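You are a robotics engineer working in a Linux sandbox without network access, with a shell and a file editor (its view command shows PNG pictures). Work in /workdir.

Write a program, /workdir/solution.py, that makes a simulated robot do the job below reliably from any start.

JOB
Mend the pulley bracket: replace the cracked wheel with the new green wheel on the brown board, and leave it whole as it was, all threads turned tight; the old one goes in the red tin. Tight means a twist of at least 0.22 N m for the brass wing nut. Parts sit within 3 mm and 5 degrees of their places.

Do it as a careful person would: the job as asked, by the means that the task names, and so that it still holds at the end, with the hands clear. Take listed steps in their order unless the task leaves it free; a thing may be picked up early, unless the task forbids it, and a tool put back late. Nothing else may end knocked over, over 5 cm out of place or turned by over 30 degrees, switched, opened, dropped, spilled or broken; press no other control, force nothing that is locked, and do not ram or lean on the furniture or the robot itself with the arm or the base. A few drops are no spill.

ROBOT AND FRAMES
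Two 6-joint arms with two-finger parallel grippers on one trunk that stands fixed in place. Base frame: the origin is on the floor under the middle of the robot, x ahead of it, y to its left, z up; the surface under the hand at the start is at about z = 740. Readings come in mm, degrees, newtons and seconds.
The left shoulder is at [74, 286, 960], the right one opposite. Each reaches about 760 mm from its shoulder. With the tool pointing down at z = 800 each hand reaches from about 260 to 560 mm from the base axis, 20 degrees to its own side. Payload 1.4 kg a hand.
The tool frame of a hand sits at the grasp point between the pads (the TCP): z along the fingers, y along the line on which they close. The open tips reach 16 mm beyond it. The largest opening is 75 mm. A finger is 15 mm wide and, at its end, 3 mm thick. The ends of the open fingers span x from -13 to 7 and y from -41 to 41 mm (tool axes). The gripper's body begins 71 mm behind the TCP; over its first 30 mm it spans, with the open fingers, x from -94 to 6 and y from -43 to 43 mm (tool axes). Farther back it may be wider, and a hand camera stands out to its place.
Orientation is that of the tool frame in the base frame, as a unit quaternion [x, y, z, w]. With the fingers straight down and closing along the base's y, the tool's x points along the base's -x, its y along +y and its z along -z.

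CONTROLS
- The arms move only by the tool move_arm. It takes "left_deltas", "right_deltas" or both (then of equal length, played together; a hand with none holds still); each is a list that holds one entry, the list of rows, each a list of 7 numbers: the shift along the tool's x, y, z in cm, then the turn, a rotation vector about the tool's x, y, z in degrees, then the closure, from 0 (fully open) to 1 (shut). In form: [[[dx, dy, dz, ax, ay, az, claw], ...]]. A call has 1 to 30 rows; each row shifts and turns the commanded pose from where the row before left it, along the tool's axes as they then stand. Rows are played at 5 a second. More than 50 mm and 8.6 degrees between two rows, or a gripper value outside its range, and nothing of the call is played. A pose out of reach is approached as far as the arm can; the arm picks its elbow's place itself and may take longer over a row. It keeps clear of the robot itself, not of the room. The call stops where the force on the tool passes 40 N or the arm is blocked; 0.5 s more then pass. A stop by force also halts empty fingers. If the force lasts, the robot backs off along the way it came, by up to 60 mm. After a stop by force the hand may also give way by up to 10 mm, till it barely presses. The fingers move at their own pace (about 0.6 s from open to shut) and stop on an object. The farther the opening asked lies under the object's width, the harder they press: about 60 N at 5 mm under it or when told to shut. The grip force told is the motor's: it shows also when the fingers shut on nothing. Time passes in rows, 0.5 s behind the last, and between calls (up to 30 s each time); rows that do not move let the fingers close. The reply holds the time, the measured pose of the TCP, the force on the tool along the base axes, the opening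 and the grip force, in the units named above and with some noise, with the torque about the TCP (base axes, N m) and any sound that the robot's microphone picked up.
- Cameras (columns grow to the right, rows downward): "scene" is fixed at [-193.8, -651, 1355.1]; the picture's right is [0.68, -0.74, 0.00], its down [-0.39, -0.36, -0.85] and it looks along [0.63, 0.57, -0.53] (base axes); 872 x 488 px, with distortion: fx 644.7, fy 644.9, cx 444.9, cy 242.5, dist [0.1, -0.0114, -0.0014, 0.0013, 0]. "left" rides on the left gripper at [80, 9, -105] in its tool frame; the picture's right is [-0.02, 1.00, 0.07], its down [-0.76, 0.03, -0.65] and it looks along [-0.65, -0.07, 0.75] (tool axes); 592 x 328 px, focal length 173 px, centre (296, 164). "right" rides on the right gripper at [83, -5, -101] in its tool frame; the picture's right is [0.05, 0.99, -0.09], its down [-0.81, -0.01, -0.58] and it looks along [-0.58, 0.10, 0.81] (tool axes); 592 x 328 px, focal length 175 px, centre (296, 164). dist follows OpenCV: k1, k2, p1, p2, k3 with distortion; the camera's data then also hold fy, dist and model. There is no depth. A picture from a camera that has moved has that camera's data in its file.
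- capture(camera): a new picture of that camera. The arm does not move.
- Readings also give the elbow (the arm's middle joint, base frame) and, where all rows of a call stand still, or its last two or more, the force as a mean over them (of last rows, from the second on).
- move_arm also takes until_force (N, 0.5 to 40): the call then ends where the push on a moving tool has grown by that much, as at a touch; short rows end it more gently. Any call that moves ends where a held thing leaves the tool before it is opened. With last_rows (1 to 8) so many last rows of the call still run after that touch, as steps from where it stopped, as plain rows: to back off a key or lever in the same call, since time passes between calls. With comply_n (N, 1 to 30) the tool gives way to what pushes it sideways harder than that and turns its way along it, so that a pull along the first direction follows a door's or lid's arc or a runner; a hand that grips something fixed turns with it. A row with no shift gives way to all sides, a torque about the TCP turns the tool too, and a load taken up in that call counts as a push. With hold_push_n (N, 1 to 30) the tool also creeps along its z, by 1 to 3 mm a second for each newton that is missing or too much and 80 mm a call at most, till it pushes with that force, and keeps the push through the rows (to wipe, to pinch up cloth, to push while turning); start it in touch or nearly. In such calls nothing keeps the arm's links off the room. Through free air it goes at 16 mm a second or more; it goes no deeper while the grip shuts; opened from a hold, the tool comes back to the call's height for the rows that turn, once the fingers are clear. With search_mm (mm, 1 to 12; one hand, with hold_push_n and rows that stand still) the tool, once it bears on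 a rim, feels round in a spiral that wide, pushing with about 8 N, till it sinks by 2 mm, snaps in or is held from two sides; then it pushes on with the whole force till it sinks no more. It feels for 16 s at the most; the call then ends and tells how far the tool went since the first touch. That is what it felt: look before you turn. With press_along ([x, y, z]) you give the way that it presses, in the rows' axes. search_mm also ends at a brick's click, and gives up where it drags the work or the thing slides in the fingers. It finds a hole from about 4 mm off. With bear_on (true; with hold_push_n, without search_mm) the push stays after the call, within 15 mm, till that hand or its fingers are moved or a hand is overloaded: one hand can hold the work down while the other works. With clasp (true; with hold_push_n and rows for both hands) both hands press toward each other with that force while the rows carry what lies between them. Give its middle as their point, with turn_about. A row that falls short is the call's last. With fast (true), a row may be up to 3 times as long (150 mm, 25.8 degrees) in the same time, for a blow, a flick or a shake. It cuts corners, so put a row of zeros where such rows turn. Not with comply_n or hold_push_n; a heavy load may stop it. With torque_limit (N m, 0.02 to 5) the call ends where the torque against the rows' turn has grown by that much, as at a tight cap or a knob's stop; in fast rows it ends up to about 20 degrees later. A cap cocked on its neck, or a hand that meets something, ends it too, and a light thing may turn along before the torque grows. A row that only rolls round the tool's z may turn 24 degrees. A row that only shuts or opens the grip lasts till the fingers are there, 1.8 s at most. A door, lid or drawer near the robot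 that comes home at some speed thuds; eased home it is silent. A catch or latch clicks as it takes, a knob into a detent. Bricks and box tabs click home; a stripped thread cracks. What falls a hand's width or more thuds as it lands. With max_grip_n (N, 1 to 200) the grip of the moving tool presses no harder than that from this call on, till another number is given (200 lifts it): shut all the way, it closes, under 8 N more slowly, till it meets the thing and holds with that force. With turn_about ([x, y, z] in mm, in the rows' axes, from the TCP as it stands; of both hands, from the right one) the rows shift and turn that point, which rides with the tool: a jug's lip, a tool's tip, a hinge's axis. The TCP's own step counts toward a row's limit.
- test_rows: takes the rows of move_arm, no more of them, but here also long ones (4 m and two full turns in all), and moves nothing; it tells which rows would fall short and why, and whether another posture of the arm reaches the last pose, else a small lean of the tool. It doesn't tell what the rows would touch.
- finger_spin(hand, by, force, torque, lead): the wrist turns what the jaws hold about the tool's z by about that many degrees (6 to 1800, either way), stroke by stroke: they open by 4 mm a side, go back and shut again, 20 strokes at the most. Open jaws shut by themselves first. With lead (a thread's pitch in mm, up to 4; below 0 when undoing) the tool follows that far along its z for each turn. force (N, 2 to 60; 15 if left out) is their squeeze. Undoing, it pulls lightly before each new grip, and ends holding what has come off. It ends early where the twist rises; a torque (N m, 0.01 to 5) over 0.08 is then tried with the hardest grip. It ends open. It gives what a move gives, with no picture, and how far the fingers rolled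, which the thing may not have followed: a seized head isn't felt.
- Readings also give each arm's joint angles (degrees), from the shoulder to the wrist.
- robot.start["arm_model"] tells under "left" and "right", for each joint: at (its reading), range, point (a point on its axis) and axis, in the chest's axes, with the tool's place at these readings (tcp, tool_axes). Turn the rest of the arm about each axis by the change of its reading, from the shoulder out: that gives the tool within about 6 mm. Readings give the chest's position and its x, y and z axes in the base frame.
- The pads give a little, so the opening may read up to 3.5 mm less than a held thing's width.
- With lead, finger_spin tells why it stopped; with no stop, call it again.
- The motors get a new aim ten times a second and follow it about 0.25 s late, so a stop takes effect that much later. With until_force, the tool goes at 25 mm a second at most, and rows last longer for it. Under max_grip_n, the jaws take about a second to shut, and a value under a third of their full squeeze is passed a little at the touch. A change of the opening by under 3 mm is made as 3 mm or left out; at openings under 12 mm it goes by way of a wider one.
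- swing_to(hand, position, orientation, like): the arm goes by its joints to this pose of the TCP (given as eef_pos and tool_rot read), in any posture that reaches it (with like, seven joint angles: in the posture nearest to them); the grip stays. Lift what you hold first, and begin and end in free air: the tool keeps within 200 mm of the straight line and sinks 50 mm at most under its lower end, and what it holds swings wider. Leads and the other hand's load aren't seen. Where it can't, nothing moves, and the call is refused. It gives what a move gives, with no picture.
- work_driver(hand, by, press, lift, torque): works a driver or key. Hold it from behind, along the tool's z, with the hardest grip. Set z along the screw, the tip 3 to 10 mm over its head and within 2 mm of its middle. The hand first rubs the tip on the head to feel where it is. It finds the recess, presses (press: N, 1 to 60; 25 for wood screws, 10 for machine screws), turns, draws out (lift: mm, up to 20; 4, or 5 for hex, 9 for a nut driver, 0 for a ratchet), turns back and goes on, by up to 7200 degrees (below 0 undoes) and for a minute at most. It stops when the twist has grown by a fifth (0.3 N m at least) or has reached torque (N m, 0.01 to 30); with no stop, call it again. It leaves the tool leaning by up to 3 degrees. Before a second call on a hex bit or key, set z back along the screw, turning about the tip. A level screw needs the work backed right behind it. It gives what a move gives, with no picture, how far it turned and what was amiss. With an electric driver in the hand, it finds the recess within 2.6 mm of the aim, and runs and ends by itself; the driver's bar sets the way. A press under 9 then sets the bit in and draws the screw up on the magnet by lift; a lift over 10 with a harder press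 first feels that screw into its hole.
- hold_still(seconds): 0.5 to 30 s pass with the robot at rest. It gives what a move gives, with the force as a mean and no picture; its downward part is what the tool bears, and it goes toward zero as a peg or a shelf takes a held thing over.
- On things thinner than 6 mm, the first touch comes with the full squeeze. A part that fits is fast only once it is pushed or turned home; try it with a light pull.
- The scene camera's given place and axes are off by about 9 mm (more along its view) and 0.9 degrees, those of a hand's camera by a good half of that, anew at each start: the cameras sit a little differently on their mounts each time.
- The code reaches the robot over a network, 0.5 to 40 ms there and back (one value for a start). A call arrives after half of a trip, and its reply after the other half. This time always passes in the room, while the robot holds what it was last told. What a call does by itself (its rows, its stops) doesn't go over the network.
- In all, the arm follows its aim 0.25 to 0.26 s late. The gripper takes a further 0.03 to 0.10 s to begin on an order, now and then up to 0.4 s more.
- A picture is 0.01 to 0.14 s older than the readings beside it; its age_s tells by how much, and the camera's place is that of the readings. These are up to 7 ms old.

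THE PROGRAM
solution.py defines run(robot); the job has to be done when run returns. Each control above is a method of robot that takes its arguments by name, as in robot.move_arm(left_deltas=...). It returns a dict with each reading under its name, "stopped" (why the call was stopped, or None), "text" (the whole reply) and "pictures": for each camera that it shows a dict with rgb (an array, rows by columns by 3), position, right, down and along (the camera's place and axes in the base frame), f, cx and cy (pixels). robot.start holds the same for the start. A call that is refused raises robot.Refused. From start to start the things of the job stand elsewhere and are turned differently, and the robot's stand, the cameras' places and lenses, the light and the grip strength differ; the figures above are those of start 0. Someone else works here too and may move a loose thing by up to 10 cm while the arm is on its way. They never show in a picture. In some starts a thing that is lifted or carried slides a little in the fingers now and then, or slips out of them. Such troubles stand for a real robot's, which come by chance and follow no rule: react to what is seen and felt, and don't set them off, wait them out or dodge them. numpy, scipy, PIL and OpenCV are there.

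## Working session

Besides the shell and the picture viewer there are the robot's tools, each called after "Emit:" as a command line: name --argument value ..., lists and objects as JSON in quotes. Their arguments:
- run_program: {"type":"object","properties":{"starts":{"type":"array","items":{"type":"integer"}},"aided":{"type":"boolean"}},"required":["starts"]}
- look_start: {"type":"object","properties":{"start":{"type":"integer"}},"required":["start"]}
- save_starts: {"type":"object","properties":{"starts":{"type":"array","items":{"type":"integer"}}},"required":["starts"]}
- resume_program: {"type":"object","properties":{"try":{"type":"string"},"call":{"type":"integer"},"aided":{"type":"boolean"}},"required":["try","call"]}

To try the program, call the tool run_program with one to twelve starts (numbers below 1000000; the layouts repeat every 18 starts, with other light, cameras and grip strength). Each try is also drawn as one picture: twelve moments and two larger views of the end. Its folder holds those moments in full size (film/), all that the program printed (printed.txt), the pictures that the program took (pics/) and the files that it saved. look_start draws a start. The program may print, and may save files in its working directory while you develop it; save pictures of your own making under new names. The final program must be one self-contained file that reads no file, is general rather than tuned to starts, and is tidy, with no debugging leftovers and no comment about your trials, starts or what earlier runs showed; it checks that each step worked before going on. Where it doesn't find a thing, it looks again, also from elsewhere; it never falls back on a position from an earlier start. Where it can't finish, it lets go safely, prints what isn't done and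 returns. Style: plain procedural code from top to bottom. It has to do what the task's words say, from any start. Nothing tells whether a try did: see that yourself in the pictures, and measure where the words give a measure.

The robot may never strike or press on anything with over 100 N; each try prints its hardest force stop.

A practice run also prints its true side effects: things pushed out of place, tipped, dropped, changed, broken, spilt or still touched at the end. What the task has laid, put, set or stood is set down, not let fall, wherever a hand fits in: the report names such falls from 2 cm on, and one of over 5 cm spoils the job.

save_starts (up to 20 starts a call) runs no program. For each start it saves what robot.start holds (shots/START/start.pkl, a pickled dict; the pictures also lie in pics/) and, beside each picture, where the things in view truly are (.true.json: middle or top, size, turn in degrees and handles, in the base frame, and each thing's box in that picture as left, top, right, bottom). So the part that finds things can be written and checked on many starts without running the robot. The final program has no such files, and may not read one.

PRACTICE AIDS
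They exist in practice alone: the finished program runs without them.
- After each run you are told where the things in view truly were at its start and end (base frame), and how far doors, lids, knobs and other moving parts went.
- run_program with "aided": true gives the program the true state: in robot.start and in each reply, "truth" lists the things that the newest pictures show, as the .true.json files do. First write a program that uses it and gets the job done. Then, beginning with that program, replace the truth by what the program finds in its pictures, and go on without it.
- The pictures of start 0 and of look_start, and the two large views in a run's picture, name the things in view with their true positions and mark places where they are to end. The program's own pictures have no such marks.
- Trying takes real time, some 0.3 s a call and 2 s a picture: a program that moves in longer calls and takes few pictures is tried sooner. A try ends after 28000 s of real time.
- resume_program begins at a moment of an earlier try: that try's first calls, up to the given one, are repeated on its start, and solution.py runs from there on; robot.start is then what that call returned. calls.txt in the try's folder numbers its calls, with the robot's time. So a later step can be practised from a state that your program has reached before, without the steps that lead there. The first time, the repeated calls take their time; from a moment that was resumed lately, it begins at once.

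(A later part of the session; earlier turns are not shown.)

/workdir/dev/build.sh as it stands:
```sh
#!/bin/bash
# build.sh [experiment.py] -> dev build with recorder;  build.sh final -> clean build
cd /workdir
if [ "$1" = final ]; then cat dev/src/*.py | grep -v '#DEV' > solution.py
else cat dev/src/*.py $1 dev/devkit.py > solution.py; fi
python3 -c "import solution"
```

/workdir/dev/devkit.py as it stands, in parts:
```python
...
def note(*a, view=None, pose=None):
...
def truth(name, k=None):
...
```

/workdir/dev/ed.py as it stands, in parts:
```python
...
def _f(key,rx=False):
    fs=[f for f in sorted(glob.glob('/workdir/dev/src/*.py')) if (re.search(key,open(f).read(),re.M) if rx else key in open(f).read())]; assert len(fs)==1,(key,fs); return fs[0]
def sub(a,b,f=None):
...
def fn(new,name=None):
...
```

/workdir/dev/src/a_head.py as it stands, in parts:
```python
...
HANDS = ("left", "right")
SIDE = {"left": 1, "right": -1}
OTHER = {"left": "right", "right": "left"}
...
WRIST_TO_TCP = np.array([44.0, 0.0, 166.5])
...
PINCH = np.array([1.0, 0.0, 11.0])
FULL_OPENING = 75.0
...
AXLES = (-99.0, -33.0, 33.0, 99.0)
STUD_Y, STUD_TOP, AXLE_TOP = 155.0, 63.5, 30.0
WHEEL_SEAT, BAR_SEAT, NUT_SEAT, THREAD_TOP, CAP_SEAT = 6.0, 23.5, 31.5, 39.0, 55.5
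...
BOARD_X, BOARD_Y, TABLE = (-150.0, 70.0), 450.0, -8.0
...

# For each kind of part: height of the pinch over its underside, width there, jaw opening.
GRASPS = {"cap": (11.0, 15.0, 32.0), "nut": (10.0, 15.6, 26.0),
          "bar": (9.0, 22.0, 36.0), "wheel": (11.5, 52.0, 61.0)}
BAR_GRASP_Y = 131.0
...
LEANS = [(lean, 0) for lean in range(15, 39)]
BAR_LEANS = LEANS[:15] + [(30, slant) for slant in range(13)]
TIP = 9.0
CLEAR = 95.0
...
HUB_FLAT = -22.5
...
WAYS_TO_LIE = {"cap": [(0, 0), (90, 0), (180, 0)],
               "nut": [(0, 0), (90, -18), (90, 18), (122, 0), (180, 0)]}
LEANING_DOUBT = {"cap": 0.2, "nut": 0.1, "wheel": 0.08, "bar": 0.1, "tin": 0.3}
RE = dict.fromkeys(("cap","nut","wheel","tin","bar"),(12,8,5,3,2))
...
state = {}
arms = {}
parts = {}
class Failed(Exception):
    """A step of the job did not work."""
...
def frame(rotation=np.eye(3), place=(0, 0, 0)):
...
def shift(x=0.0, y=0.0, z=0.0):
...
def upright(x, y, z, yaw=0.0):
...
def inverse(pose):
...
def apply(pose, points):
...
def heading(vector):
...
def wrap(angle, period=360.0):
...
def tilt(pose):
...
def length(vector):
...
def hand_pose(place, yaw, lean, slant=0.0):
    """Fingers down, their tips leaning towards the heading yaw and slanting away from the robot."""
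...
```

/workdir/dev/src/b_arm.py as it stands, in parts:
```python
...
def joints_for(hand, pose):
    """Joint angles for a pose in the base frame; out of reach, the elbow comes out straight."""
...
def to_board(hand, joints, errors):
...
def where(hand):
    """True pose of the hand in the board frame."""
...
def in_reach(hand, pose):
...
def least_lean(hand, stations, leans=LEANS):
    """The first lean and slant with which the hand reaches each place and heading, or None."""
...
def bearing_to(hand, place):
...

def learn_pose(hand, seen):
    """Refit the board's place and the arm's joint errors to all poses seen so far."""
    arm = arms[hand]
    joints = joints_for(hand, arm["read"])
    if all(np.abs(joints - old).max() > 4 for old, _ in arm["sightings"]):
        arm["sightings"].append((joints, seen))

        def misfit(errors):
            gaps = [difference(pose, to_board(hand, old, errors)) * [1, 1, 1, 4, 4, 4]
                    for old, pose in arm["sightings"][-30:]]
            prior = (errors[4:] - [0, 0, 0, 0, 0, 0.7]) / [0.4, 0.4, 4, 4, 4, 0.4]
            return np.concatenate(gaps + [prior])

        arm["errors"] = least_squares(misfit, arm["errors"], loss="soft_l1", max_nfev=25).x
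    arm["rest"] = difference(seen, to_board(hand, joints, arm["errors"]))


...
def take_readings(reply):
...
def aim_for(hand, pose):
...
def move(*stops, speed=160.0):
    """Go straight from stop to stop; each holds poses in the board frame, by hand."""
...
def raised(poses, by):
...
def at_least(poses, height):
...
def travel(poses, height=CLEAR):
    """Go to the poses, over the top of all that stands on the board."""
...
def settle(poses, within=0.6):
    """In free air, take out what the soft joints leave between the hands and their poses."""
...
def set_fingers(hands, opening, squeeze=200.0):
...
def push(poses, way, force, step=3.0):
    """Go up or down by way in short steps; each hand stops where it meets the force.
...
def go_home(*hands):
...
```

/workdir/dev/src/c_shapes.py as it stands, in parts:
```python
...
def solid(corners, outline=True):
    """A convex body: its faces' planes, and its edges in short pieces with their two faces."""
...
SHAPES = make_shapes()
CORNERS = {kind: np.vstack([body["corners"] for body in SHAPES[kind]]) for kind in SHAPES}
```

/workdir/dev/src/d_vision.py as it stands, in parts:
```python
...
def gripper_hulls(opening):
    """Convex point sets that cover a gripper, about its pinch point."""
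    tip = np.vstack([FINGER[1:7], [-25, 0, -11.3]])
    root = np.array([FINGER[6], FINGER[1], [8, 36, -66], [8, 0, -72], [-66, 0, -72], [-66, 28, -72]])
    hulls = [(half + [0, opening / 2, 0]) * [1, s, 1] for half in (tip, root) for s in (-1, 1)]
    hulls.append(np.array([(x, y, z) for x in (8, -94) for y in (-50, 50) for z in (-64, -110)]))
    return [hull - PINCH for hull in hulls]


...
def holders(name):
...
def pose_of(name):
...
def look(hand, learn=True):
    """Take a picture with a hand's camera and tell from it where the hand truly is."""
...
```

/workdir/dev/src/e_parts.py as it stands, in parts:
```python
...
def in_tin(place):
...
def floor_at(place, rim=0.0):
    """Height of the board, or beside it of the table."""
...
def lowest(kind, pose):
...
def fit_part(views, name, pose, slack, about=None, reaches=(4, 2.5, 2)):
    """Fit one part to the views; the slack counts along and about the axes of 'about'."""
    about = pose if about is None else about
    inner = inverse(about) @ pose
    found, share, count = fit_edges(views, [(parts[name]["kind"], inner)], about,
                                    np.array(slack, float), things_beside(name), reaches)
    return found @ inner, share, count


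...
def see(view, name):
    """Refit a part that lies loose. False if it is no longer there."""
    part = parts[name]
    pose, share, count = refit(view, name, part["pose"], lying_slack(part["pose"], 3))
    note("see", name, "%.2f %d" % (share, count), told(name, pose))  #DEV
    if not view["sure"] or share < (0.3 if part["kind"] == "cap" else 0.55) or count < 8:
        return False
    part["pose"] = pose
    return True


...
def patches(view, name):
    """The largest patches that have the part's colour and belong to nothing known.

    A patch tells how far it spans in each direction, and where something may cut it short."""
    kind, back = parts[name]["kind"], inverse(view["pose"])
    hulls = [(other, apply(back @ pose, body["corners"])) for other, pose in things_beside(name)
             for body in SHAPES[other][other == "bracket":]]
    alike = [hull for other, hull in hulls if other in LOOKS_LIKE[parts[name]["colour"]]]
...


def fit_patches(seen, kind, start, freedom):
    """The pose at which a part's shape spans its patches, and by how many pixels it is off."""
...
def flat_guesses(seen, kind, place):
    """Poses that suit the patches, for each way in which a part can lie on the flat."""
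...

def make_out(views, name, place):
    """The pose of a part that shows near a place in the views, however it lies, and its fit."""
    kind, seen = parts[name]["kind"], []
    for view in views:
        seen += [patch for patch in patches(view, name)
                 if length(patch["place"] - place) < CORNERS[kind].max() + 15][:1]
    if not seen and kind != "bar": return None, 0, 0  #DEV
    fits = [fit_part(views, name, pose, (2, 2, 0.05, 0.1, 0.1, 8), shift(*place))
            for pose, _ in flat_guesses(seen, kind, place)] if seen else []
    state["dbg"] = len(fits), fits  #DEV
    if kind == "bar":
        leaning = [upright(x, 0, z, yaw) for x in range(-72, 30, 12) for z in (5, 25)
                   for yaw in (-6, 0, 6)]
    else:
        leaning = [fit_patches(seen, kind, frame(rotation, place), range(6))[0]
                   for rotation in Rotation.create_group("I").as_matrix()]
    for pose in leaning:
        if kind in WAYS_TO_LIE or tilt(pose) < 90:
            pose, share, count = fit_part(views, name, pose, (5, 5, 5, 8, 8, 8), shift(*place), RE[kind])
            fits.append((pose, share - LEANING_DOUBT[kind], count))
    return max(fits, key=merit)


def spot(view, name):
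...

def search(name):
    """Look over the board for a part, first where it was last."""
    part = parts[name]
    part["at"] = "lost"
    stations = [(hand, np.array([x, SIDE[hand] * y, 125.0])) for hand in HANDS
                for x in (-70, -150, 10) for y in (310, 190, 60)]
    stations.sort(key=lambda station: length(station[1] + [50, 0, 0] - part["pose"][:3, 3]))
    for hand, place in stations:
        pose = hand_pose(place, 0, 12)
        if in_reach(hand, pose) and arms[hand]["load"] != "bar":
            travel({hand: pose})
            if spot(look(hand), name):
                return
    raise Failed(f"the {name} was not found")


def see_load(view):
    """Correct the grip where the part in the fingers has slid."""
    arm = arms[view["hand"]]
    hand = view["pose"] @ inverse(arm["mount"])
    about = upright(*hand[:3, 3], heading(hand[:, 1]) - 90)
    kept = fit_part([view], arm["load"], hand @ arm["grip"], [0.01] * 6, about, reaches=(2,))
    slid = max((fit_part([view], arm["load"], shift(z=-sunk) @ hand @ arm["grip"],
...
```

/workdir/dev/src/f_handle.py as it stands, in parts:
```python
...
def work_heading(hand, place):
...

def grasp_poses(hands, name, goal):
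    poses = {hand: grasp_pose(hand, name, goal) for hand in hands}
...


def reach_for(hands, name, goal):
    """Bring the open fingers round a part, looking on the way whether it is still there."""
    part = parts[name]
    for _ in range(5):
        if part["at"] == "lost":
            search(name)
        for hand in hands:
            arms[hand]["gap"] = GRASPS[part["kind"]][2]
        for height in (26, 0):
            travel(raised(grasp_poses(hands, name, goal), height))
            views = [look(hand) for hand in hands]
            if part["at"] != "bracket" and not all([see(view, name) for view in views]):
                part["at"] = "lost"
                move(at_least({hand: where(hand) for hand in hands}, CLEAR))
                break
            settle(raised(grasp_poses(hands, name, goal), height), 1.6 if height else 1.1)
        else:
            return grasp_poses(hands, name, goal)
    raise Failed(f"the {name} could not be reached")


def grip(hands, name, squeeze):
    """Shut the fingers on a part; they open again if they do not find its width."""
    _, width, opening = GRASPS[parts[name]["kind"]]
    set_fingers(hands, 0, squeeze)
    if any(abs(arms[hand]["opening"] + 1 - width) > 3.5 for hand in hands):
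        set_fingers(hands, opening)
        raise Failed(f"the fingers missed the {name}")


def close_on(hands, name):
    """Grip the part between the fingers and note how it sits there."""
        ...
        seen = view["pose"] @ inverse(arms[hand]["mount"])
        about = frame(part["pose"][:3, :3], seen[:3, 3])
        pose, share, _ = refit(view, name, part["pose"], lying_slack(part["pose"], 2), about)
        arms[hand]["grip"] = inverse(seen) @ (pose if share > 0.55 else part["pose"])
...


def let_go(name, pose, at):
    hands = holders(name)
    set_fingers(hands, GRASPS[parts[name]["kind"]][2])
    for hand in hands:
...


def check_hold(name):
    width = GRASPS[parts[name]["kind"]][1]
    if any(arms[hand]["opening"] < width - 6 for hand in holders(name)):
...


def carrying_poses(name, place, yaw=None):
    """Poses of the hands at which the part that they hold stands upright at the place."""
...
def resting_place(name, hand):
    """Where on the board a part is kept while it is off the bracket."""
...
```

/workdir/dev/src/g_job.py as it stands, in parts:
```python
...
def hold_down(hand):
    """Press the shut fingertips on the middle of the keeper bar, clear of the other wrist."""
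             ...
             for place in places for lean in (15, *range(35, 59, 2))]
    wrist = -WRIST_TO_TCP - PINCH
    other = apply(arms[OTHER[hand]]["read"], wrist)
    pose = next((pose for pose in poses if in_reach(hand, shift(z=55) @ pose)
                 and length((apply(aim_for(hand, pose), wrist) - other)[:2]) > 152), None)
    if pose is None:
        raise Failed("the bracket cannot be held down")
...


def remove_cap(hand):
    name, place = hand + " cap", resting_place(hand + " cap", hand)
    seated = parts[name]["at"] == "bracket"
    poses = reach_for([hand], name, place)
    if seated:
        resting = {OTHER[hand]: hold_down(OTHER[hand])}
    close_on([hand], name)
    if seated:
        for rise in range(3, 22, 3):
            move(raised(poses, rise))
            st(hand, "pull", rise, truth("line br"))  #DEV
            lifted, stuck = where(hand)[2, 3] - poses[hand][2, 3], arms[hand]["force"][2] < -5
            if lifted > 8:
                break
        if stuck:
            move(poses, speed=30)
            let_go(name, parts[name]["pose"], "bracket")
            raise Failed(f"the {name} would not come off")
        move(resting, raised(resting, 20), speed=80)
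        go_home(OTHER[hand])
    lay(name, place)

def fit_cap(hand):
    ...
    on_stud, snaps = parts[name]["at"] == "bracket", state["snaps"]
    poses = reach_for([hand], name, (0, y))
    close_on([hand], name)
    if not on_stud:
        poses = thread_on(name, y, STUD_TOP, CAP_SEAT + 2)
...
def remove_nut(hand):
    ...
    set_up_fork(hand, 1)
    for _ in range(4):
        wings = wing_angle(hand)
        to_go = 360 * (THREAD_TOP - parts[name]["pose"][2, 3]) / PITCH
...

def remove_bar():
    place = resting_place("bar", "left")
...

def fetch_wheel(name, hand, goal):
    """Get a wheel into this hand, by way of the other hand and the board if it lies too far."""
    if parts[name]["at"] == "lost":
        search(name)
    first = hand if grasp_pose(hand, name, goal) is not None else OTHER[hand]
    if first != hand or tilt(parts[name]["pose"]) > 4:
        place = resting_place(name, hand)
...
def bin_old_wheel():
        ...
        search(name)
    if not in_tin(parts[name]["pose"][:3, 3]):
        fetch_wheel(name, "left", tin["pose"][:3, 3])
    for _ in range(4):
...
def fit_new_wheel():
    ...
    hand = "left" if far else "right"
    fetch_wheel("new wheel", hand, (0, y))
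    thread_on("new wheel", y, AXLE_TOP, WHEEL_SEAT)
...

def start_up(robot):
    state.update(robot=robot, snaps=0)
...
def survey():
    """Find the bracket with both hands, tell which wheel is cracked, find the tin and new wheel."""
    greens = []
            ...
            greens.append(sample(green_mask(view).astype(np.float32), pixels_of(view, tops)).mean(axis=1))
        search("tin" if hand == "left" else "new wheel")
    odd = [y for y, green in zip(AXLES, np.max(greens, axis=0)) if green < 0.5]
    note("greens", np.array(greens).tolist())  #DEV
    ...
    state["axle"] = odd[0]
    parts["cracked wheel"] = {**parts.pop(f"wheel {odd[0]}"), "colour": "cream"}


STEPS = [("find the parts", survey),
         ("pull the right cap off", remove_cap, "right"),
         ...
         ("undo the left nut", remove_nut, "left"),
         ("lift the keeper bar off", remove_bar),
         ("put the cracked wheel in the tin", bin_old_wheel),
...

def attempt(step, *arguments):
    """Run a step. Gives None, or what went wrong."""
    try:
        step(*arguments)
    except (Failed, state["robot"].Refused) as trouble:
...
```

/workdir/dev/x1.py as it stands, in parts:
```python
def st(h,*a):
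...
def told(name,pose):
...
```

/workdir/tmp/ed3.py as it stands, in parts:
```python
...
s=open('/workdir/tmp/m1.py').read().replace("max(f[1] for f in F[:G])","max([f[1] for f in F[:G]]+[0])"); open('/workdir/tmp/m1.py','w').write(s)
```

View /workdir/tmp/v.png

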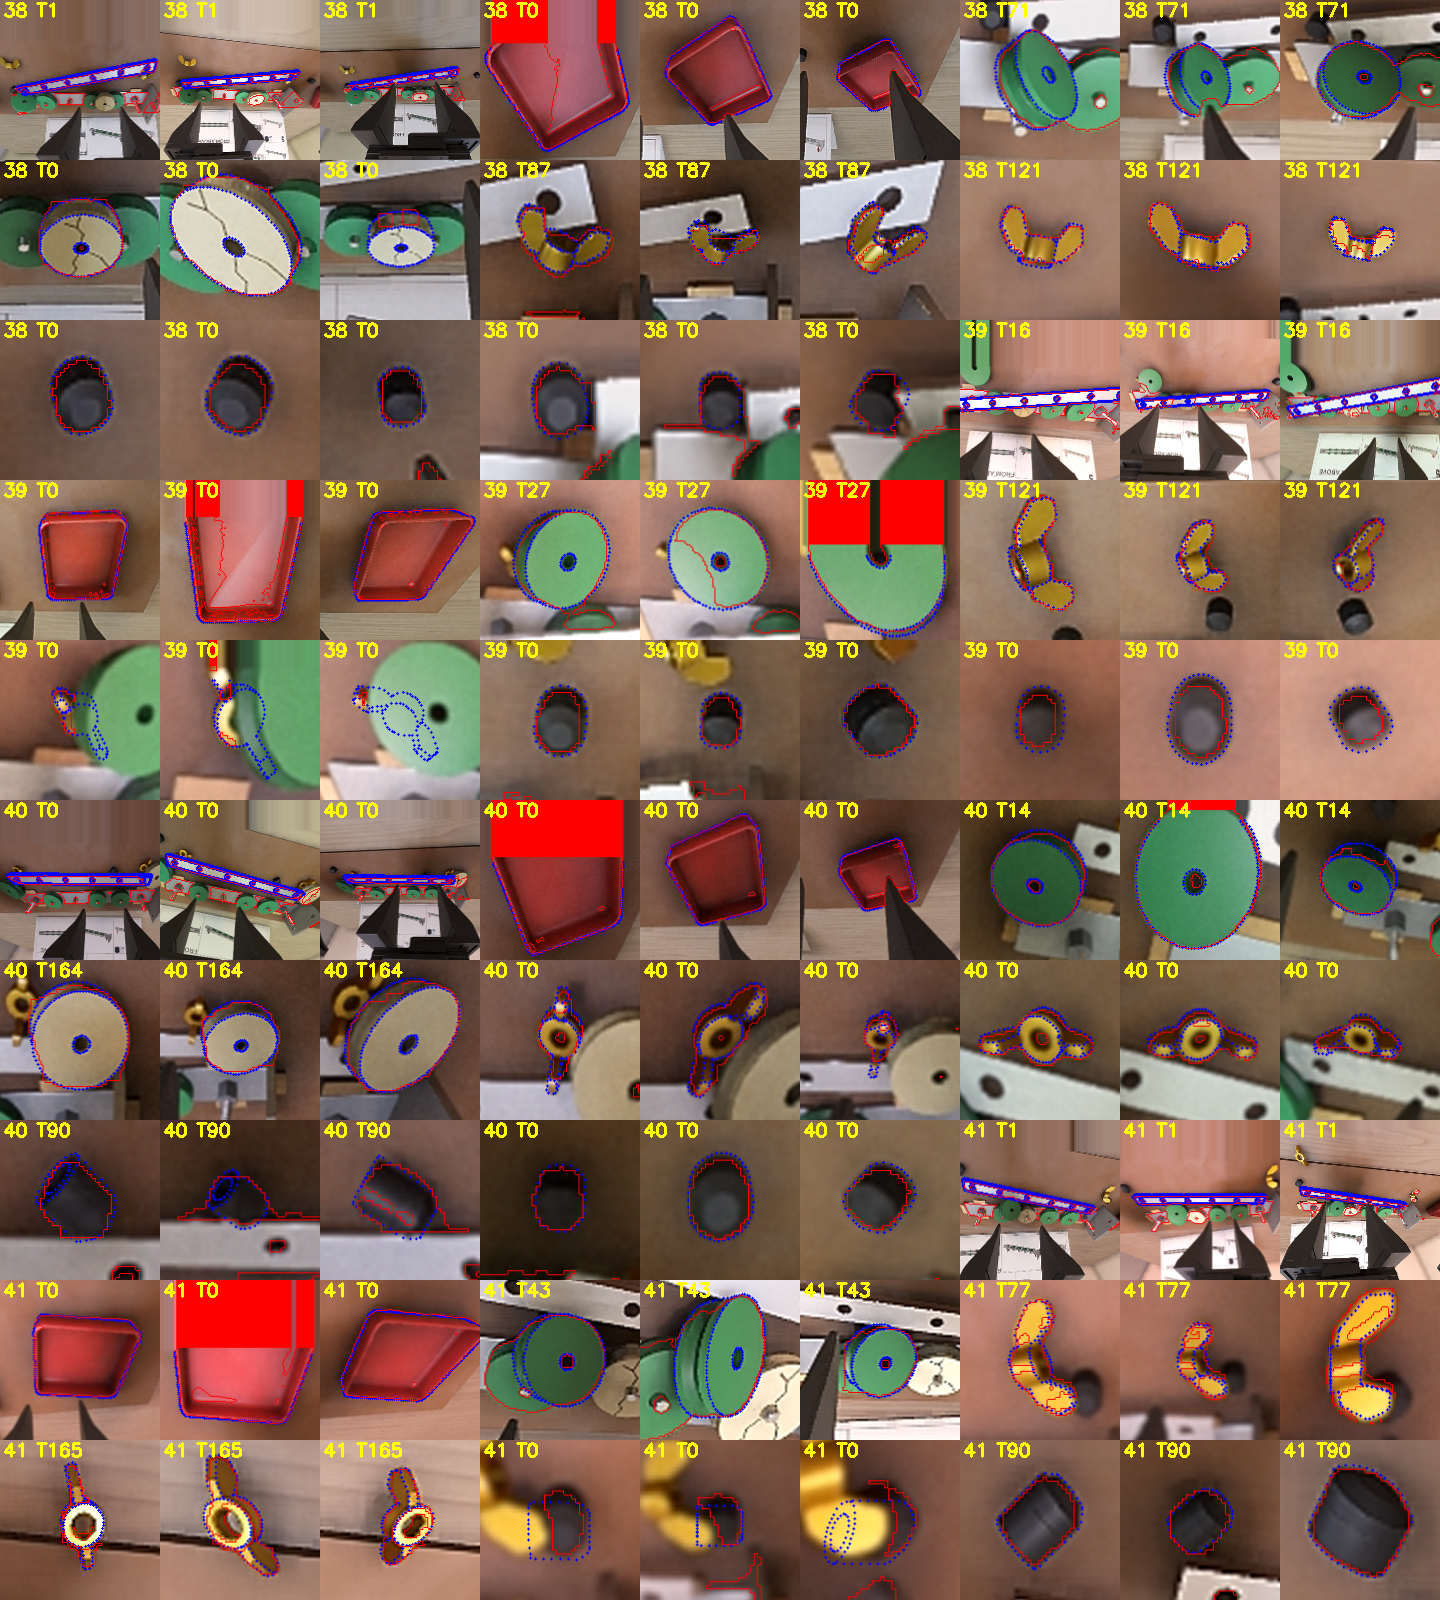

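```bash
cd /workdir && grep -a -h 'DROP bar' runs/018*/log.txt | cut -c1-140; cat > tmp/ed4.py <<'E'
import sys,re; sys.path.insert(0,'/workdir/dev')
from ed import *
f='/workdir/dev/src/a_head.py'; s=open(f).read(); s=re.sub(r'^RE = .*\n','',s,flags=re.M); open(f,'w').write(s)
sub('''# For each kind of part: height of the pinch over its underside, width there, jaw opening.
GRASPS = {"cap": (11.0, 15.0, 32.0), "nut": (10.0, 15.6, 26.0),
''','''# For each grasp: height of the pinch over the part's underside, width there, jaw opening.
GRASPS = {"cap": (11.0, 15.0, 32.0), "nut": (10.0, 15.6, 26.0), "wings": (13.5, 40.0, 52.0),
''')
sub('''TIP = 9.0''','''RIGHTING_LEANS = range(-40, 46, 5)
TIP = 9.0''')
sub('''    hulls.append(np.array([(x, y, z) for x in (8, -94) for y in (-50, 50) for z in (-64, -110)]))
''','''    hulls.append(box((8, -94), (-50, 50), (-64, -110)))
''')
fn('''
def box(xs, ys, zs):
    return np.array([(x, y, z) for x in xs for y in ys for z in zs], float)


def block(xs, ys, zs):
    return solid(box(xs, ys, zs))
''','block')
sub('''def learn_pose(''','''def wrist_gap(hand, pose):
    """How much room a hand at this pose leaves between its wrist and the other one."""
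    wrists = [apply(each, -WRIST_TO_TCP - PINCH)
              for each in (aim_for(hand, pose), arms[OTHER[hand]]["read"])]
    return length((wrists[0] - wrists[1])[:2]) - 152


def learn_pose(''')
sub('''    wrist = -WRIST_TO_TCP - PINCH
    other = apply(arms[OTHER[hand]]["read"], wrist)
    pose = next((pose for pose in poses if in_reach(hand, shift(z=55) @ pose)
                 and length((apply(aim_for(hand, pose), wrist) - other)[:2]) > 152), None)
''','''    pose = next((pose for pose in poses
                 if in_reach(hand, shift(z=55) @ pose) and wrist_gap(hand, pose) > 0), None)
''')
fn('''
def things_beside(*names):
    """The bracket and all known parts but the named ones."""
    return [("bracket", np.eye(4))] + [(part["kind"], pose_of(name)) for name, part in parts.items()
                                       if name not in names and part["at"] != "lost"]
''')
sub('np.array(slack, float), things_beside(name), reaches','np.array(slack, float), things_beside(name, "tin"), reaches')
sub('''    hulls = [(other, apply(back @ pose, body["corners"])) for other, pose in things_beside(name)
             for body''','''    hulls = [(other, apply(back @ pose, body["corners"]))
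             for other, pose in things_beside(name, "tin") for body''')
sub('''    about = pose if about is None else about
''','''    about = shift(*pose[:3, 3]) if about is None else about
''')
fn('''
def lying_slack(name, way):
    """How far off a part may be; if it lies flat on the board, only along the board."""
    kind, pose = parts[name]["kind"], parts[name]["pose"]
    flat = floor_at(pose[:3, 3], -8) == 0 and abs(lowest(kind, pose)) < 0.5
    if flat or parts[name]["at"] == "bracket":
        return way, way, 0.05, 0.1, 0.1, 3 * way
    return way, way, 1, 3, 3, 3 * way
''')
sub('lying_slack(part["pose"], 3)','lying_slack(name, 3)'); sub('lying_slack(part["pose"], 2), about)','lying_slack(name, 2), shift(*seen[:3, 3]))')
sub('''        about = frame(part["pose"][:3, :3], seen[:3, 3])
''','')
fn('''
def make_out(views, name, place):
    """The pose of a part that shows near a place in the views, however it lies, and its fit."""
    kind, seen, fits, leaning = parts[name]["kind"], [], [], []
    for view in views:
        seen += [patch for patch in patches(view, name)
                 if length(patch["place"] - place) < CORNERS[kind].max() + 15][:1]
    if seen:
        fits = [fit_part(views, name, pose, (2, 2, 0.05, 0.1, 0.1, 8), shift(*place))
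                for pose, _ in flat_guesses(seen, kind, place)]
        leaning = [fit_patches(seen, kind, frame(rotation, place), range(6))[0]
                   for rotation in Rotation.create_group("I").as_matrix()]
    state["dbg"] = len(fits), fits  #DEV
    if kind == "bar":
        leaning = [upright(x, 0, z, yaw) for x in range(-72, 30, 12) for z in (5, 25)
                   for yaw in (-6, 0, 6)]
    for pose in leaning:
        if kind in WAYS_TO_LIE or tilt(pose) < 90:
            pose, share, count = fit_part(views, name, pose, (5, 5, 5, 8, 8, 8), shift(*place),
                                          reaches=(12, 8, 5, 3, 2))
            fits.append((pose, share - LEANING_DOUBT[kind], count))
    return max(fits, key=merit, default=(None, 0, 0))
''')
fn('''
def look_from(x, y, z):
    """A view by the hand on that side, from as near to the place as it gets; None if unsure."""
    hand = "left" if y > 0 else "right"
    for back in range(0, 200, 40):
        lean = least_lean(hand, [((x - back, y, z), 0)], LEANS[:12])
        if lean is not None:
            pose = hand_pose((x - back, y, z), 0, *lean)
            if wrist_gap(hand, pose) < 60:
                go_home(OTHER[hand])
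            travel({hand: pose})
            view = look(hand)
            return view if view["sure"] else None
    return None


def examine(name, place):
    """Look at a place from three sides. True if the part is made out there."""
    views = [look_from(place[0], place[1] + aside, CLEAR + 10) for aside in (-90, 0, 90)]
    pose, share, count = make_out(list(filter(None, views)), name, place)
    note("examine", name, place.round(), "%.2f %d" % (share, count), told(name, pose) if count else "")  #DEV
    if share < 0.62 or count < 25:
        return False
    parts[name].update(at="board", pose=pose)
    return True
''','spot')
fn('''
def search(name):
    """Look over the board for a part, first where it was last."""
    kind, last = parts[name]["kind"], parts[name]["pose"][:3, 3] * [1, 1, 0]
    parts[name]["at"], tried = "lost", []
    if kind == "bar" and examine(name, last):
        return
    stations = [(x, side * y, 0) for x in (-70, -150, 10) for y in (310, 190, 60) for side in (1, -1)]
    for x, y, _ in sorted(stations, key=lambda station: length(last - [50, 0, 0] - station)):
        view = look_from(x, y, 125)
        near = [patch for patch in patches(view, name)
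                if length(patch["place"] - [x, y, 0]) < 200] if view else []
        for patch in sorted(near, key=lambda patch: length(patch["place"] - last)):
            pose, off = min(flat_guesses([patch], kind, patch["place"]), key=lambda fit: fit[1])
            place = apply(pose, CORNERS[kind].mean(axis=0))
            note("patch", name, place.round(), off)  #DEV
            if off < 2 + CORNERS[kind].max() / 12 and all(length(place - old) > 20 for old in tried):
                if examine(name, place):
                    return
                tried.append(place)
    raise Failed(f"the {name} was not found")
''')
fn('''
def tipped(name):
    return name != "bar" and tilt(parts[name]["pose"]) > 5


def grasp_of(name):
    """Which grasp suits a part; a nut on its side is taken by the tips of its wings."""
    kind, pose = parts[name]["kind"], parts[name]["pose"]
    return "wings" if kind == "nut" and abs(pose[2, 0]) > abs(pose[2, 1]) + 0.4 else kind


def grasp_headings(hand, name):
    """Headings from which a hand can close on a part, the handiest first."""
    grasp, pose = grasp_of(name), parts[name]["pose"]
    straight = -90 * SIDE[hand] if grasp == "bar" else work_heading(hand, pose[:3, 3])
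    if grasp in ("cap", "wheel") and parts[name]["at"] == "bracket":
        return [0 if grasp == "cap" else straight]
    if grasp in ("cap", "wheel") and not 5 < tilt(pose) < 175:
        return [straight + swing for swing in (0, -30, 30, -60, 60, -90, 90)]
    across = {"nut": pose[:3, 0], "bar": pose[:3, 0], "wings": pose[:3, 1]}
    swing = wrap(heading(across.get(grasp, np.cross(pose[:3, 2], [0, 0, 1]))) + 90 - straight, 180)
    return [straight + swing, straight + swing - 180 * np.sign(swing)][:1 + (grasp != "bar")]


def distance(body, points):
    return (points @ body["planes"][:, :3].T + body["planes"][:, 3]).max(axis=-1).min()


def room(hand, name, pose):
    """Roughly how much room a hand at this pose has to spare towards all things but the part."""
    hulls = gripper_hulls(GRASPS[grasp_of(name)][2])
    hulls.append(apply(arms[hand]["mount"], box((-15, 15), (-15, 15), (-25, 5))))
    gaps = [wrist_gap(hand, pose)]
    for piece, margin in zip(map(solid, hulls), (1, 1, 1, 1, 6, 6)):
        for kind, place in things_beside(name):
            gaps.append(distance(piece, apply(inverse(pose) @ place, CORNERS[kind])) - margin)
            points = apply(inverse(place) @ pose, piece["ends"])
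            gaps += [distance(body, points) - margin for body in SHAPES[kind]]
    return min(gaps)


def choose_pose(hand, name, options):
    """The first pose in reach that has room, else the one with most; None if none is in reach."""
    rooms = []
    for pose in options:
        if in_reach(hand, pose) and in_reach(hand, shift(z=CLEAR - pose[2, 3]) @ pose):
            rooms.append((room(hand, name, pose), pose))
            if rooms[-1][0] > 0:
                break
    note("choose", hand, name, len(rooms), [(round(float(r), 1), int(heading(p[:, 1]) - 90), int(np.degrees(np.arcsin(-p[2, 0])))) for r, p in sorted(rooms, key=lambda r: r[0])[-1:]])  #DEV
    return max(rooms, key=lambda pair: pair[0], default=(0, None))[1]


def grasp_pose(hand, name, goal):
    """How the hand takes a part so that it can also bring it to the goal; None if it cannot.

    A tipped part is taken as nearly from its top as can be, so as to stand it up."""
    kind, pose = parts[name]["kind"], parts[name]["pose"]
    inner = [0, SIDE[hand] * BAR_GRASP_Y * (kind == "bar"), GRASPS[grasp_of(name)][0]]
    place, yaws, options = apply(pose, inner), grasp_headings(hand, name), []
    place[2] = max(place[2], floor_at(place, 15) + TIP)
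    if tipped(name):
        for slant in (0, 8, 16):
            poses = [hand_pose(place, yaw, lean, slant) for yaw in yaws for lean in RIGHTING_LEANS]
            options += sorted(poses, key=lambda option: option[:, 2] @ pose[:, 2])
        return choose_pose(hand, name, options)
    for yaw in yaws:
        there = yaw if kind == "bar" else work_heading(hand, goal) - HUB_FLAT * (kind == "nut")
        stations = [((*place[:2], CLEAR), yaw), ((goal[0], goal[1] + inner[1], CLEAR), there)]
        lean = least_lean(hand, stations, BAR_LEANS if kind == "bar" else LEANS)
        if lean is not None:
            options.append(hand_pose(place, yaw, *lean))
    return choose_pose(hand, name, options)
''','grasp_pose')
fn('','grasp_poses')
fn('''
def reach_for(hands, name, goal):
    """Bring the open fingers round a part, looking on the way whether it is still there."""
    part = parts[name]
    if len(hands) == 1:
        go_home(OTHER[hands[0]])
    poses = {hand: grasp_pose(hand, name, goal) for hand in hands}
    if any(pose is None for pose in poses.values()):
        raise Failed(f"the {name} is out of reach")
    holds = {hand: inverse(part["pose"]) @ pose for hand, pose in poses.items()}
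    for hand in hands:
        arms[hand]["gap"] = GRASPS[grasp_of(name)][2]
    for height in (26, 0):
        travel(raised(poses, height))
        views = [look(hand) for hand in hands]
        if part["at"] != "bracket" and not all([see(view, name) for view in views]):
            part["at"] = "lost"
            raise Failed(f"the {name} is no longer where it was")
        poses = {hand: part["pose"] @ hold for hand, hold in holds.items()}
        settle(raised(poses, height), 1.6 if height else 1.1)
    if grasp_of(name) == "wings":
        push(poses, -5, 3, step=1.3)
    return poses
''')
sub('_, width, opening = GRASPS[parts[name]["kind"]]','_, width, opening = GRASPS[grasp_of(name)]')
sub('''        set_fingers(hands, opening)
        raise''','''        set_fingers(hands, opening)
        if parts[name]["at"] == "board":
            parts[name]["at"] = "lost"
        raise''')
sub('set_fingers(hands, GRASPS[parts[name]["kind"]][2])','set_fingers(hands, GRASPS[grasp_of(name)][2])')
sub('width = GRASPS[parts[name]["kind"]][1]','width = GRASPS[grasp_of(name)][1]')
fn('''
def righting_poses(name, place):
    """The pose of the hand at which the tipped part that it holds stands most nearly upright."""
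    hand, = holders(name)
    grip, options = arms[hand]["grip"], []
    for swing in (0, -45, 45, -90, 90):
        for lean in RIGHTING_LEANS:
            pose = hand_pose((0, 0, 0), bearing_to(hand, place) + swing, lean)
            height = max(-lowest(parts[name]["kind"], pose @ grip), TIP)
            options.append(shift(*place) @ shift(z=height) @ pose)
    pose = choose_pose(hand, name, sorted(options, key=lambda option: round(tilt(option @ grip))))
    if pose is None:
        raise Failed(f"the {name} cannot be stood up")
    return {hand: pose}


def lay(name, place, yaw=None):
    """Set a held part down, feeling for the surface."""
    righted = tipped(name)
    poses = righting_poses(name, place) if righted else carrying_poses(name, place, yaw)
    travel(raised(poses, 14))
    check_hold(name)
    for hand in poses:
        look(hand)
    note("lay", name, told(name, pose_of(name)))  #DEV
    move(raised(poses, 5), speed=50)
    poses, met = push(raised(poses, 5), -14, 3.5, step=2)
    check_hold(name)
    if len(met) < len(poses):
        raise Failed(f"the {name} did not come to rest")
    rest = pose_of(name)
    move(raised(poses, 1))
    let_go(name, upright(*rest[:2, 3], place[2], heading(rest[:, 0])), "board")
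    move(raised(poses, 35))
    if righted or not any(see(look(hand), name) for hand in poses):
        search(name)


def stow(name, hand):
    """Bring a loose part to its resting place; if it lies tipped, stand it up grip by grip."""
    place = resting_place(name, hand)
    for _ in range(6):
        if not tipped(name) and length(parts[name]["pose"][:3, 3] - place) < 20:
            return
        taker = OTHER[hand] if grasp_pose(hand, name, place) is None else hand
        reach_for([taker], name, place)
        close_on([taker], name)
        lay(name, place)
    raise Failed(f"the {name} would not stand")


def fetch(name, hand, goal):
    """Get a part upright into this hand, if need be by way of its resting place."""
    if tipped(name) or grasp_pose(hand, name, goal) is None:
        stow(name, hand)
    poses = reach_for([hand], name, goal)
    close_on([hand], name)
    return poses
''','lay')
fn('','fetch_wheel')
fn('''
def remove_cap(hand):
    name, place = hand + " cap", resting_place(hand + " cap", hand)
    if parts[name]["at"] != "bracket":
        return stow(name, hand)
    poses = reach_for([hand], name, place)
    resting = {OTHER[hand]: hold_down(OTHER[hand])}
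    close_on([hand], name)
    for rise in range(3, 22, 3):
        move(raised(poses, rise))
        st(hand, "pull", rise, truth("line br"))  #DEV
        if where(hand)[2, 3] > poses[hand][2, 3] + 8:
            break
    if arms[hand]["force"][2] < -5:
        move(poses, speed=30)
        let_go(name, parts[name]["pose"], "bracket")
        raise Failed(f"the {name} would not come off")
    move(resting, raised(resting, 20), speed=80)
    go_home(OTHER[hand])
    return lay(name, place)
''')
sub('''    poses = reach_for([hand], name, (0, y))
    close_on([hand], name)
    if not on_stud''','''    poses = fetch(name, hand, (0, y))
    if not on_stud''')
sub('''        reach_for([hand], name, place)
        close_on([hand], name)
        return lay(name, place)
    set_up_fork''','''        return stow(name, hand)
    set_up_fork''')
sub('''        reach_for([hand], name, (0, y))
        close_on([hand], name)
''','''        fetch(name, hand, (0, y))
''')
sub('''    if parts[name]["at"] == "lost":
        search(name)
    if not in_tin(parts[name]["pose"][:3, 3]):
        fetch_wheel(''','''    if not in_tin(parts[name]["pose"][:3, 3]):
        fetch(''')
sub('fetch_wheel("new','fetch("new')
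sub('''def remove_bar():''','''def check_small_parts():
    """See that the caps and nuts are still at their resting places, out of the bar's way."""
    for hand in HANDS:
        view = look_from(-110, SIDE[hand] * 165, CLEAR)
        for name in (hand + " cap", hand + " nut"):
            if view and not see(view, name):
                search(name)
            stow(name, hand)


def remove_bar():''')
sub('''         ("lift the keeper bar off"''','''         ("keep the caps and nuts aside", check_small_parts),
         ("lift the keeper bar off"''')
sub('''        search("tin" if hand == "left" else "new wheel")
''','')
sub('''"""Find the bracket with both hands, tell which wheel is cracked, find the tin and new wheel."""''','''"""Find the bracket with both hands and tell which wheel is the cracked one."""''')
sub('''    parts["cracked wheel"] = {**parts.pop(f"wheel {odd[0]}"), "colour": "cream"}
''','''    parts["cracked wheel"] = {**parts.pop(f"wheel {odd[0]}"), "colour": "cream"}
    add_part("tin", "tin", "red", "lost", BOARD_Y, 0)
    add_part("new wheel", "wheel", "green", "lost", -BOARD_Y, 0)
''')
fn('''
def add_part(name, kind, colour, at, y, z):
    parts[name] = {"kind": kind, "colour": colour, "at": at, "pose": shift(0, y, z)}


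def start_up(robot):
    state.update(robot=robot, snaps=0)
    parts.clear()
    for hand in HANDS:
        arms[hand] = {"gap": FULL_OPENING, "load": None, "rest": np.zeros(6), "sightings": []}
    take_readings(robot.start)
    add_part("bar", "bar", "steel", "bracket", 0, BAR_SEAT)
    for y in AXLES:
        add_part(f"wheel {y}", "wheel", "green", "bracket", y, WHEEL_SEAT)
    for hand in HANDS:
        arms[hand]["aim"] = arms[hand]["read"]
        add_part(hand + " cap", "cap", "black", "bracket", SIDE[hand] * STUD_Y, CAP_SEAT)
        add_part(hand + " nut", "nut", "brass", "bracket", SIDE[hand] * STUD_Y, NUT_SEAT)
''','start_up')
sub('("find the parts", survey)','("find the bracket", survey)')
sub('''    """Run a step. Gives None, or what went wrong."""
    try:
''','''    """Run a step. Gives None, or what went wrong."""
    try:
''')
sub('''def attempt(''','''def find_lost_parts():
    for name, part in parts.items():
        if part["at"] == "lost":
            search(name)


def attempt(''')
sub('''        for _ in range(4):
            trouble = attempt(*step)''','''        for _ in range(6):
            trouble = attempt(find_lost_parts) or attempt(*step)''')
E
python3 tmp/ed4.py && dev/build.sh dev/x1.py && time dev/fk 0 6 9 16 2,move:rightnut:50:-60 4,drop:leftcap:2
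```

```text
[168 274s] DROP bar 0.54 ['left'] [array([-65.9,  -5.7,  85. ,  -0.5,   1. ])]
[153 262s] DROP bar 0.70 ['left', 'right'] [array([-20.9,  -2.7,  27. ,   7.8,  16. ])]
[160 268s] DROP bar 0.08 ['left'] [array([-66.5,  -5.8,  87. ,  -0.2,   1. ])]
[164 296s] DROP bar 0.64 ['left'] [array([-68.4,  -5.2,  86. ,  -0.7,   1. ])]
[154 268s] DROP bar 0.15 ['left', 'right'] [array([ 0. ,  1. , 27. ,  0.4,  0. ])]
[158 263s] DROP bar 0.46 ['left', 'right'] [array([-40.5,   3. ,   8. ,   0.8,  16. ])]
[156 260s] DROP bar 0.50 ['left', 'right'] [array([-16.4,  -2.1,  33. ,  -0.5,  90. ])]
0 t 608 [439 588s] ===== push the left cap on thread [-16, -13] caps [True, True]
6 t 615 [445 595s] ===== push the left cap on thread [-13, -13] caps [True, True]
9 t 614 [446 594s] ===== push the left cap on thread [-15, -13] caps [True, True]
16 t 590 [419 570s] ===== push the left cap on thread [-13, -13] caps [True, True]
2 t 137 [90 85s] ===== undo the right nut thread [0, 0] caps [False, False] 
   [29 27s] !!FAKE moved rightnut 
4 t 602 [439 582s] ===== push the left cap on thread [-15, -15] caps [True, True] 
   [77 73s] !!FAKE drop leftcap 
real	2m24.015s
user	4m14.119s
sys	0m1.154s
```

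```bash
cd /workdir && tail -22 tmp/fake/2/log.txt | cut -c1-160; grep -a 'choose\|examine\|patch\|=====' tmp/fake/6/log.txt | cut -c1-150 | head -60
```

```text
[117 112s] fork 0
[119 114s] look right 0.91 495 [-0.28  0.3  -0.04 -0.28 -0.19  0.05]
[121 116s] look right 0.92 984 [ 0.32 -0.22  0.09  0.24  0.4  -0.04]
[123 117s] look right 0.94 622 [ 0.16 -0.48 -0.13  0.36 -0.17  0.04]
[124 117s] look right 0.94 623 [ 0.19 -0.39 -0.05  0.32  0.01  0.01]
[124 117s] nut 0.46 [  -0.1 -155.    29.3] y39 t0 err [-50.1  60.   29.3] 39 T0 31.50 0.00
[124 117s] !!TROUBLE the right nut is not seen on its stud
[126 120s] fork 0
[128 123s] look right 0.91 496 [-0.23  0.24 -0.03 -0.33 -0.19 -0.01]
[130 124s] look right 0.91 979 [ 0.37 -0.15  0.07  0.24  0.39  0.04]
[132 126s] look right 0.94 623 [-0.01 -0.5  -0.09  0.4  -0.09 -0.05]
[133 126s] look right 0.94 622 [ 0.09 -0.38 -0.04  0.35  0.06 -0.02]
[133 126s] nut 0.33 [   0.  -155.    34.7] y121 t0 err [-50.   60.   34.7] -59 T0 31.50 0.00
[133 126s] !!TROUBLE the right nut is not seen on its stud
[135 129s] fork 0
[137 131s] look right 0.91 495 [-0.28  0.31 -0.03 -0.29 -0.23 -0.02]
[139 133s] look right 0.93 990 [ 0.33 -0.11  0.11  0.24  0.39  0.03]
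[141 134s] look right 0.94 621 [ 0.05 -0.57 -0.05  0.41 -0.09 -0.04]
[142 134s] look right 0.94 621 [ 0.12 -0.42  0.01  0.35  0.06 -0.02]
[142 134s] nut 0.45 [  -0.  -155.    29.1] y39 t0 err [-50.1  60.   29.1] 39 T0 31.50 0.00
[142 134s] !!TROUBLE the right nut is not seen on its stud
[144 137s] real 22.71 cpu 22.75
[0 0s] ===== find the bracket
[12 11s] ===== pull the right cap off
[14 13s] patch tin [-23. 369.  20.] 0.48
[20 18s] examine tin [-23. 369.  20.] 1.00 518 [-23.5 368.6  -0. ] y50 t0 err [-0. -0. -0.] 0 T0
[22 20s] patch new wheel [  90. -273.    3.] 0.96
[28 25s] examine new wheel [  90. -273.    3.] 0.92 286 [  79.9 -274.6   -3. ] y-39 t14 err [-0.1 -0.1  0. ] -0 T14
[29 27s] choose right right cap 1 [(7.7, 0, 15)]
[59 55s] ===== pull the left cap off
[60 57s] choose left left cap 1 [(7.7, 0, 15)]
[90 85s] ===== undo the right nut
[129 167s] ===== undo the left nut
[168 254s] ===== keep the caps and nuts aside
[172 258s] ===== lift the keeper bar off
[172 258s] choose left bar 1 [(6.1, -89, 15)]
[172 258s] choose right bar 1 [(7.2, 90, 25)]
[197 275s] ===== put the cracked wheel in the tin
[197 275s] choose left cracked wheel 1 [(-1.0, -36, 15)]
[198 277s] choose left cracked wheel 1 [(2.3, -36, 15)]
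[218 298s] ===== fit the new wheel
[218 298s] choose right new wheel 1 [(8.2, 0, 25)]
[219 299s] choose right new wheel 1 [(8.2, 0, 25)]
[225 304s] choose right new wheel 1 [(2.1, 39, 40)]
[237 317s] patch new wheel [-115.  -54.   11.] 0.31
[244 324s] examine new wheel [-115.  -54.   11.] 1.00 327 [-115.6  -54.3    0. ] y-119 t0 err [-0.2  0.   0. ] 0 T1
[245 326s] choose right new wheel 1 [(2.4, 39, 27)]
[267 346s] ===== put the keeper bar back
[267 346s] choose left bar 1 [(1.5, -89, 15)]
[267 346s] choose right bar 1 [(0.8, -269, 24)]
[301 370s] ===== tighten the right nut
[301 370s] choose right right nut 1 [(2.5, 31, 15)]
[302 370s] choose right right nut 1 [(2.5, 31, 15)]
[362 472s] ===== tighten the left nut
[362 472s] choose left left nut 1 [(2.5, -20, 15)]
[363 475s] choose left left nut 1 [(2.5, -20, 15)]
[423 577s] ===== push the right cap on
[423 577s] choose right right cap 1 [(3.5, 24, 15)]
[424 579s] choose right right cap 1 [(3.5, 24, 15)]
[445 595s] ===== push the left cap on
[445 595s] choose left left cap 1 [(3.5, -6, 15)]
[446 597s] choose left left cap 1 [(3.5, -6, 15)]
```

```bash
cd /workdir && cat > tmp/ed5.py <<'E'
import sys,re; sys.path.insert(0,'/workdir/dev')
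from ed import *
fn('''
def slipped(name):
    """The hands that should hold a part but have shut on nothing."""
    return [hand for hand in holders(name) if arms[hand]["opening"] < GRASPS[grasp_of(name)][1] - 6]


def check_hold(name):
    if slipped(name):
        raise Failed(f"the {name} slipped out of the fingers")
''','check_hold')
fn('''
def give_up_load(name):
    """Set a part down if a hand still holds it; else note that it must be looked for."""
    last = pose_of(name)
    for hand in slipped(name):
        arms[hand]["load"] = None
        move(raised({hand: where(hand)}, 25), speed=60)
    if holders(name):
        attempt(lay, name, resting_place(name, holders(name)[0]))
    if parts[name]["at"] == "hand":
        let_go(name, last, "lost")


def recover():
    """After a mishap: set down what is still held, and take both hands clear."""
    for name, part in parts.items():
        if part["at"] == "hand":
            give_up_load(name)
    move(at_least({hand: where(hand) for hand in HANDS}, CLEAR), speed=60)
    go_home(*HANDS)
''','recover')
fn('''
def let_go(name, pose, at):
    hands = holders(name)
    if hands:
        set_fingers(hands, GRASPS[grasp_of(name)][2])
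    for hand in hands:
        arms[hand]["load"] = None
    parts[name].update(at=at, pose=pose)
''')
E
python3 tmp/ed5.py; cp dev/x1.py dev/x3.py; cat >> dev/x3.py <<'E'
_row_to=row_to; _lay=lay
def row_to(hand,aim):
    d=state.get('drop')
    if d and hand in d['hands']:
        p=to_board(hand,joints_for(hand,aim),arms[hand]['errors'])[:3,3]
        if length(p[:2]-d['from'][hand][:2])>d['at']: arms[hand]['gap']=d['gap']
    return _row_to(hand,aim)
def drop(name,place,one=False):
    poses=carrying_poses(name,place); hands=list(poses); rng=state['rng']
    D=length((poses[hands[0]]-where(hands[0]))[:2,3]); f=rng.uniform(0.02,0.98); hs=hands[:1] if one else hands
    state['drop']={'hands':hs,'from':{h:where(h)[:3,3] for h in hands},'at':f*D,'gap':GRASPS[parts[name]['kind']][1]+5}
    try: travel(at_least(poses,CLEAR))
    except Failed as e: note('cut',e)
    state['drop']=None
    if one: move(raised({h:where(h) for h in hs},15))
    set_fingers(hs,0,40)
    note('DROP',name,f,truth({'new wheel':'green wheel','cracked wheel':'cracked','bar':'keeper'}.get(name,parts[name]['kind'])))
    raise Failed('dropped')
def again(name,hand,k):
    state.setdefault('rng',np.random.default_rng(int(abs(np.prod(state['robot'].start['left_eef_pos'])))))
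    if (name,k) not in state:
        fetch(name,hand,(0,SIDE[hand]*155)); state[name,k]=1
        travel(carrying_poses(name,(0,SIDE[hand]*155,84))); drop(name,resting_place(name,hand))
    stow(name,hand); note('STOWED',name,told(name,pose_of(name)))
STEPS=STEPS[:1]+sum(([s]+[('again',again,s[2]+' '+s[1].__name__[-3:],s[2],k) for k in range(2)] for s in STEPS[1:5]),[])
E
dev/build.sh dev/x3.py && dev/fk 3 | cut -c1-150 | tail -4
```

```text
3 t 287 [59 52s] ===== again thread [0, 0] caps [True, False] 
```

```bash
cd /workdir && grep -a -v '\] look\|push' tmp/fake/3/log.txt | sed -n '20,42p' | cut -c1-170
```

```text
[59 52s] ===== again
[59 52s] choose right right cap 1 [(3.5, 23, 15)]
[60 53s] choose right right cap 1 [(3.5, 23, 15)]
[62 54s] see right cap 1.00 32 [-120.1 -195.1    0. ] y22 t0 err [-0.1 -0.1  0. ] -0 T0
[64 55s] see right cap 1.00 36 [-120.2 -195.     0. ] y21 t0 err [-0.2 -0.   0. ] -0 T0
[66 56s] grip right cap 14.00 1.00 [-120.2 -195.1    0. ] y21 t0 err [-0.2 -0.1  0. ] -0 T0 [ -0.4  -0.2 -10.8]
[69 62s] DROP right cap 0.68 [array([ -69.2, -178.2,   92.4,   23. ,    0. ]), array([  0., 155.,  64.,   0.,   0.])]
[69 62s] !!TROUBLE dropped
[76 68s] patch right cap [-109. -301.    6.] 0.77
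[82 73s] examine right cap [-109. -301.    6.] 0.00 0 
[92 84s] patch right cap [ -53. -164.    7.] 4.35
[115 106s] !!TROUBLE the right cap was not found
[121 112s] patch right cap [-109. -301.    6.] 0.78
[127 117s] examine right cap [-109. -301.    6.] 0.00 0 
[137 128s] patch right cap [ -53. -164.    7.] 4.33
[160 150s] !!TROUBLE the right cap was not found
[166 155s] patch right cap [-109. -301.    6.] 0.78
[172 161s] examine right cap [-109. -301.    6.] 0.00 0 
[182 172s] patch right cap [ -53. -164.    7.] 4.31
[186 176s] patch right cap [ -46. -250.    7.] 1.73
[192 182s] examine right cap [ -46. -250.    7.] 0.00 0 
[210 197s] !!TROUBLE the right cap was not found
[216 203s] patch right cap [-109. -301.    6.] 0.78
```

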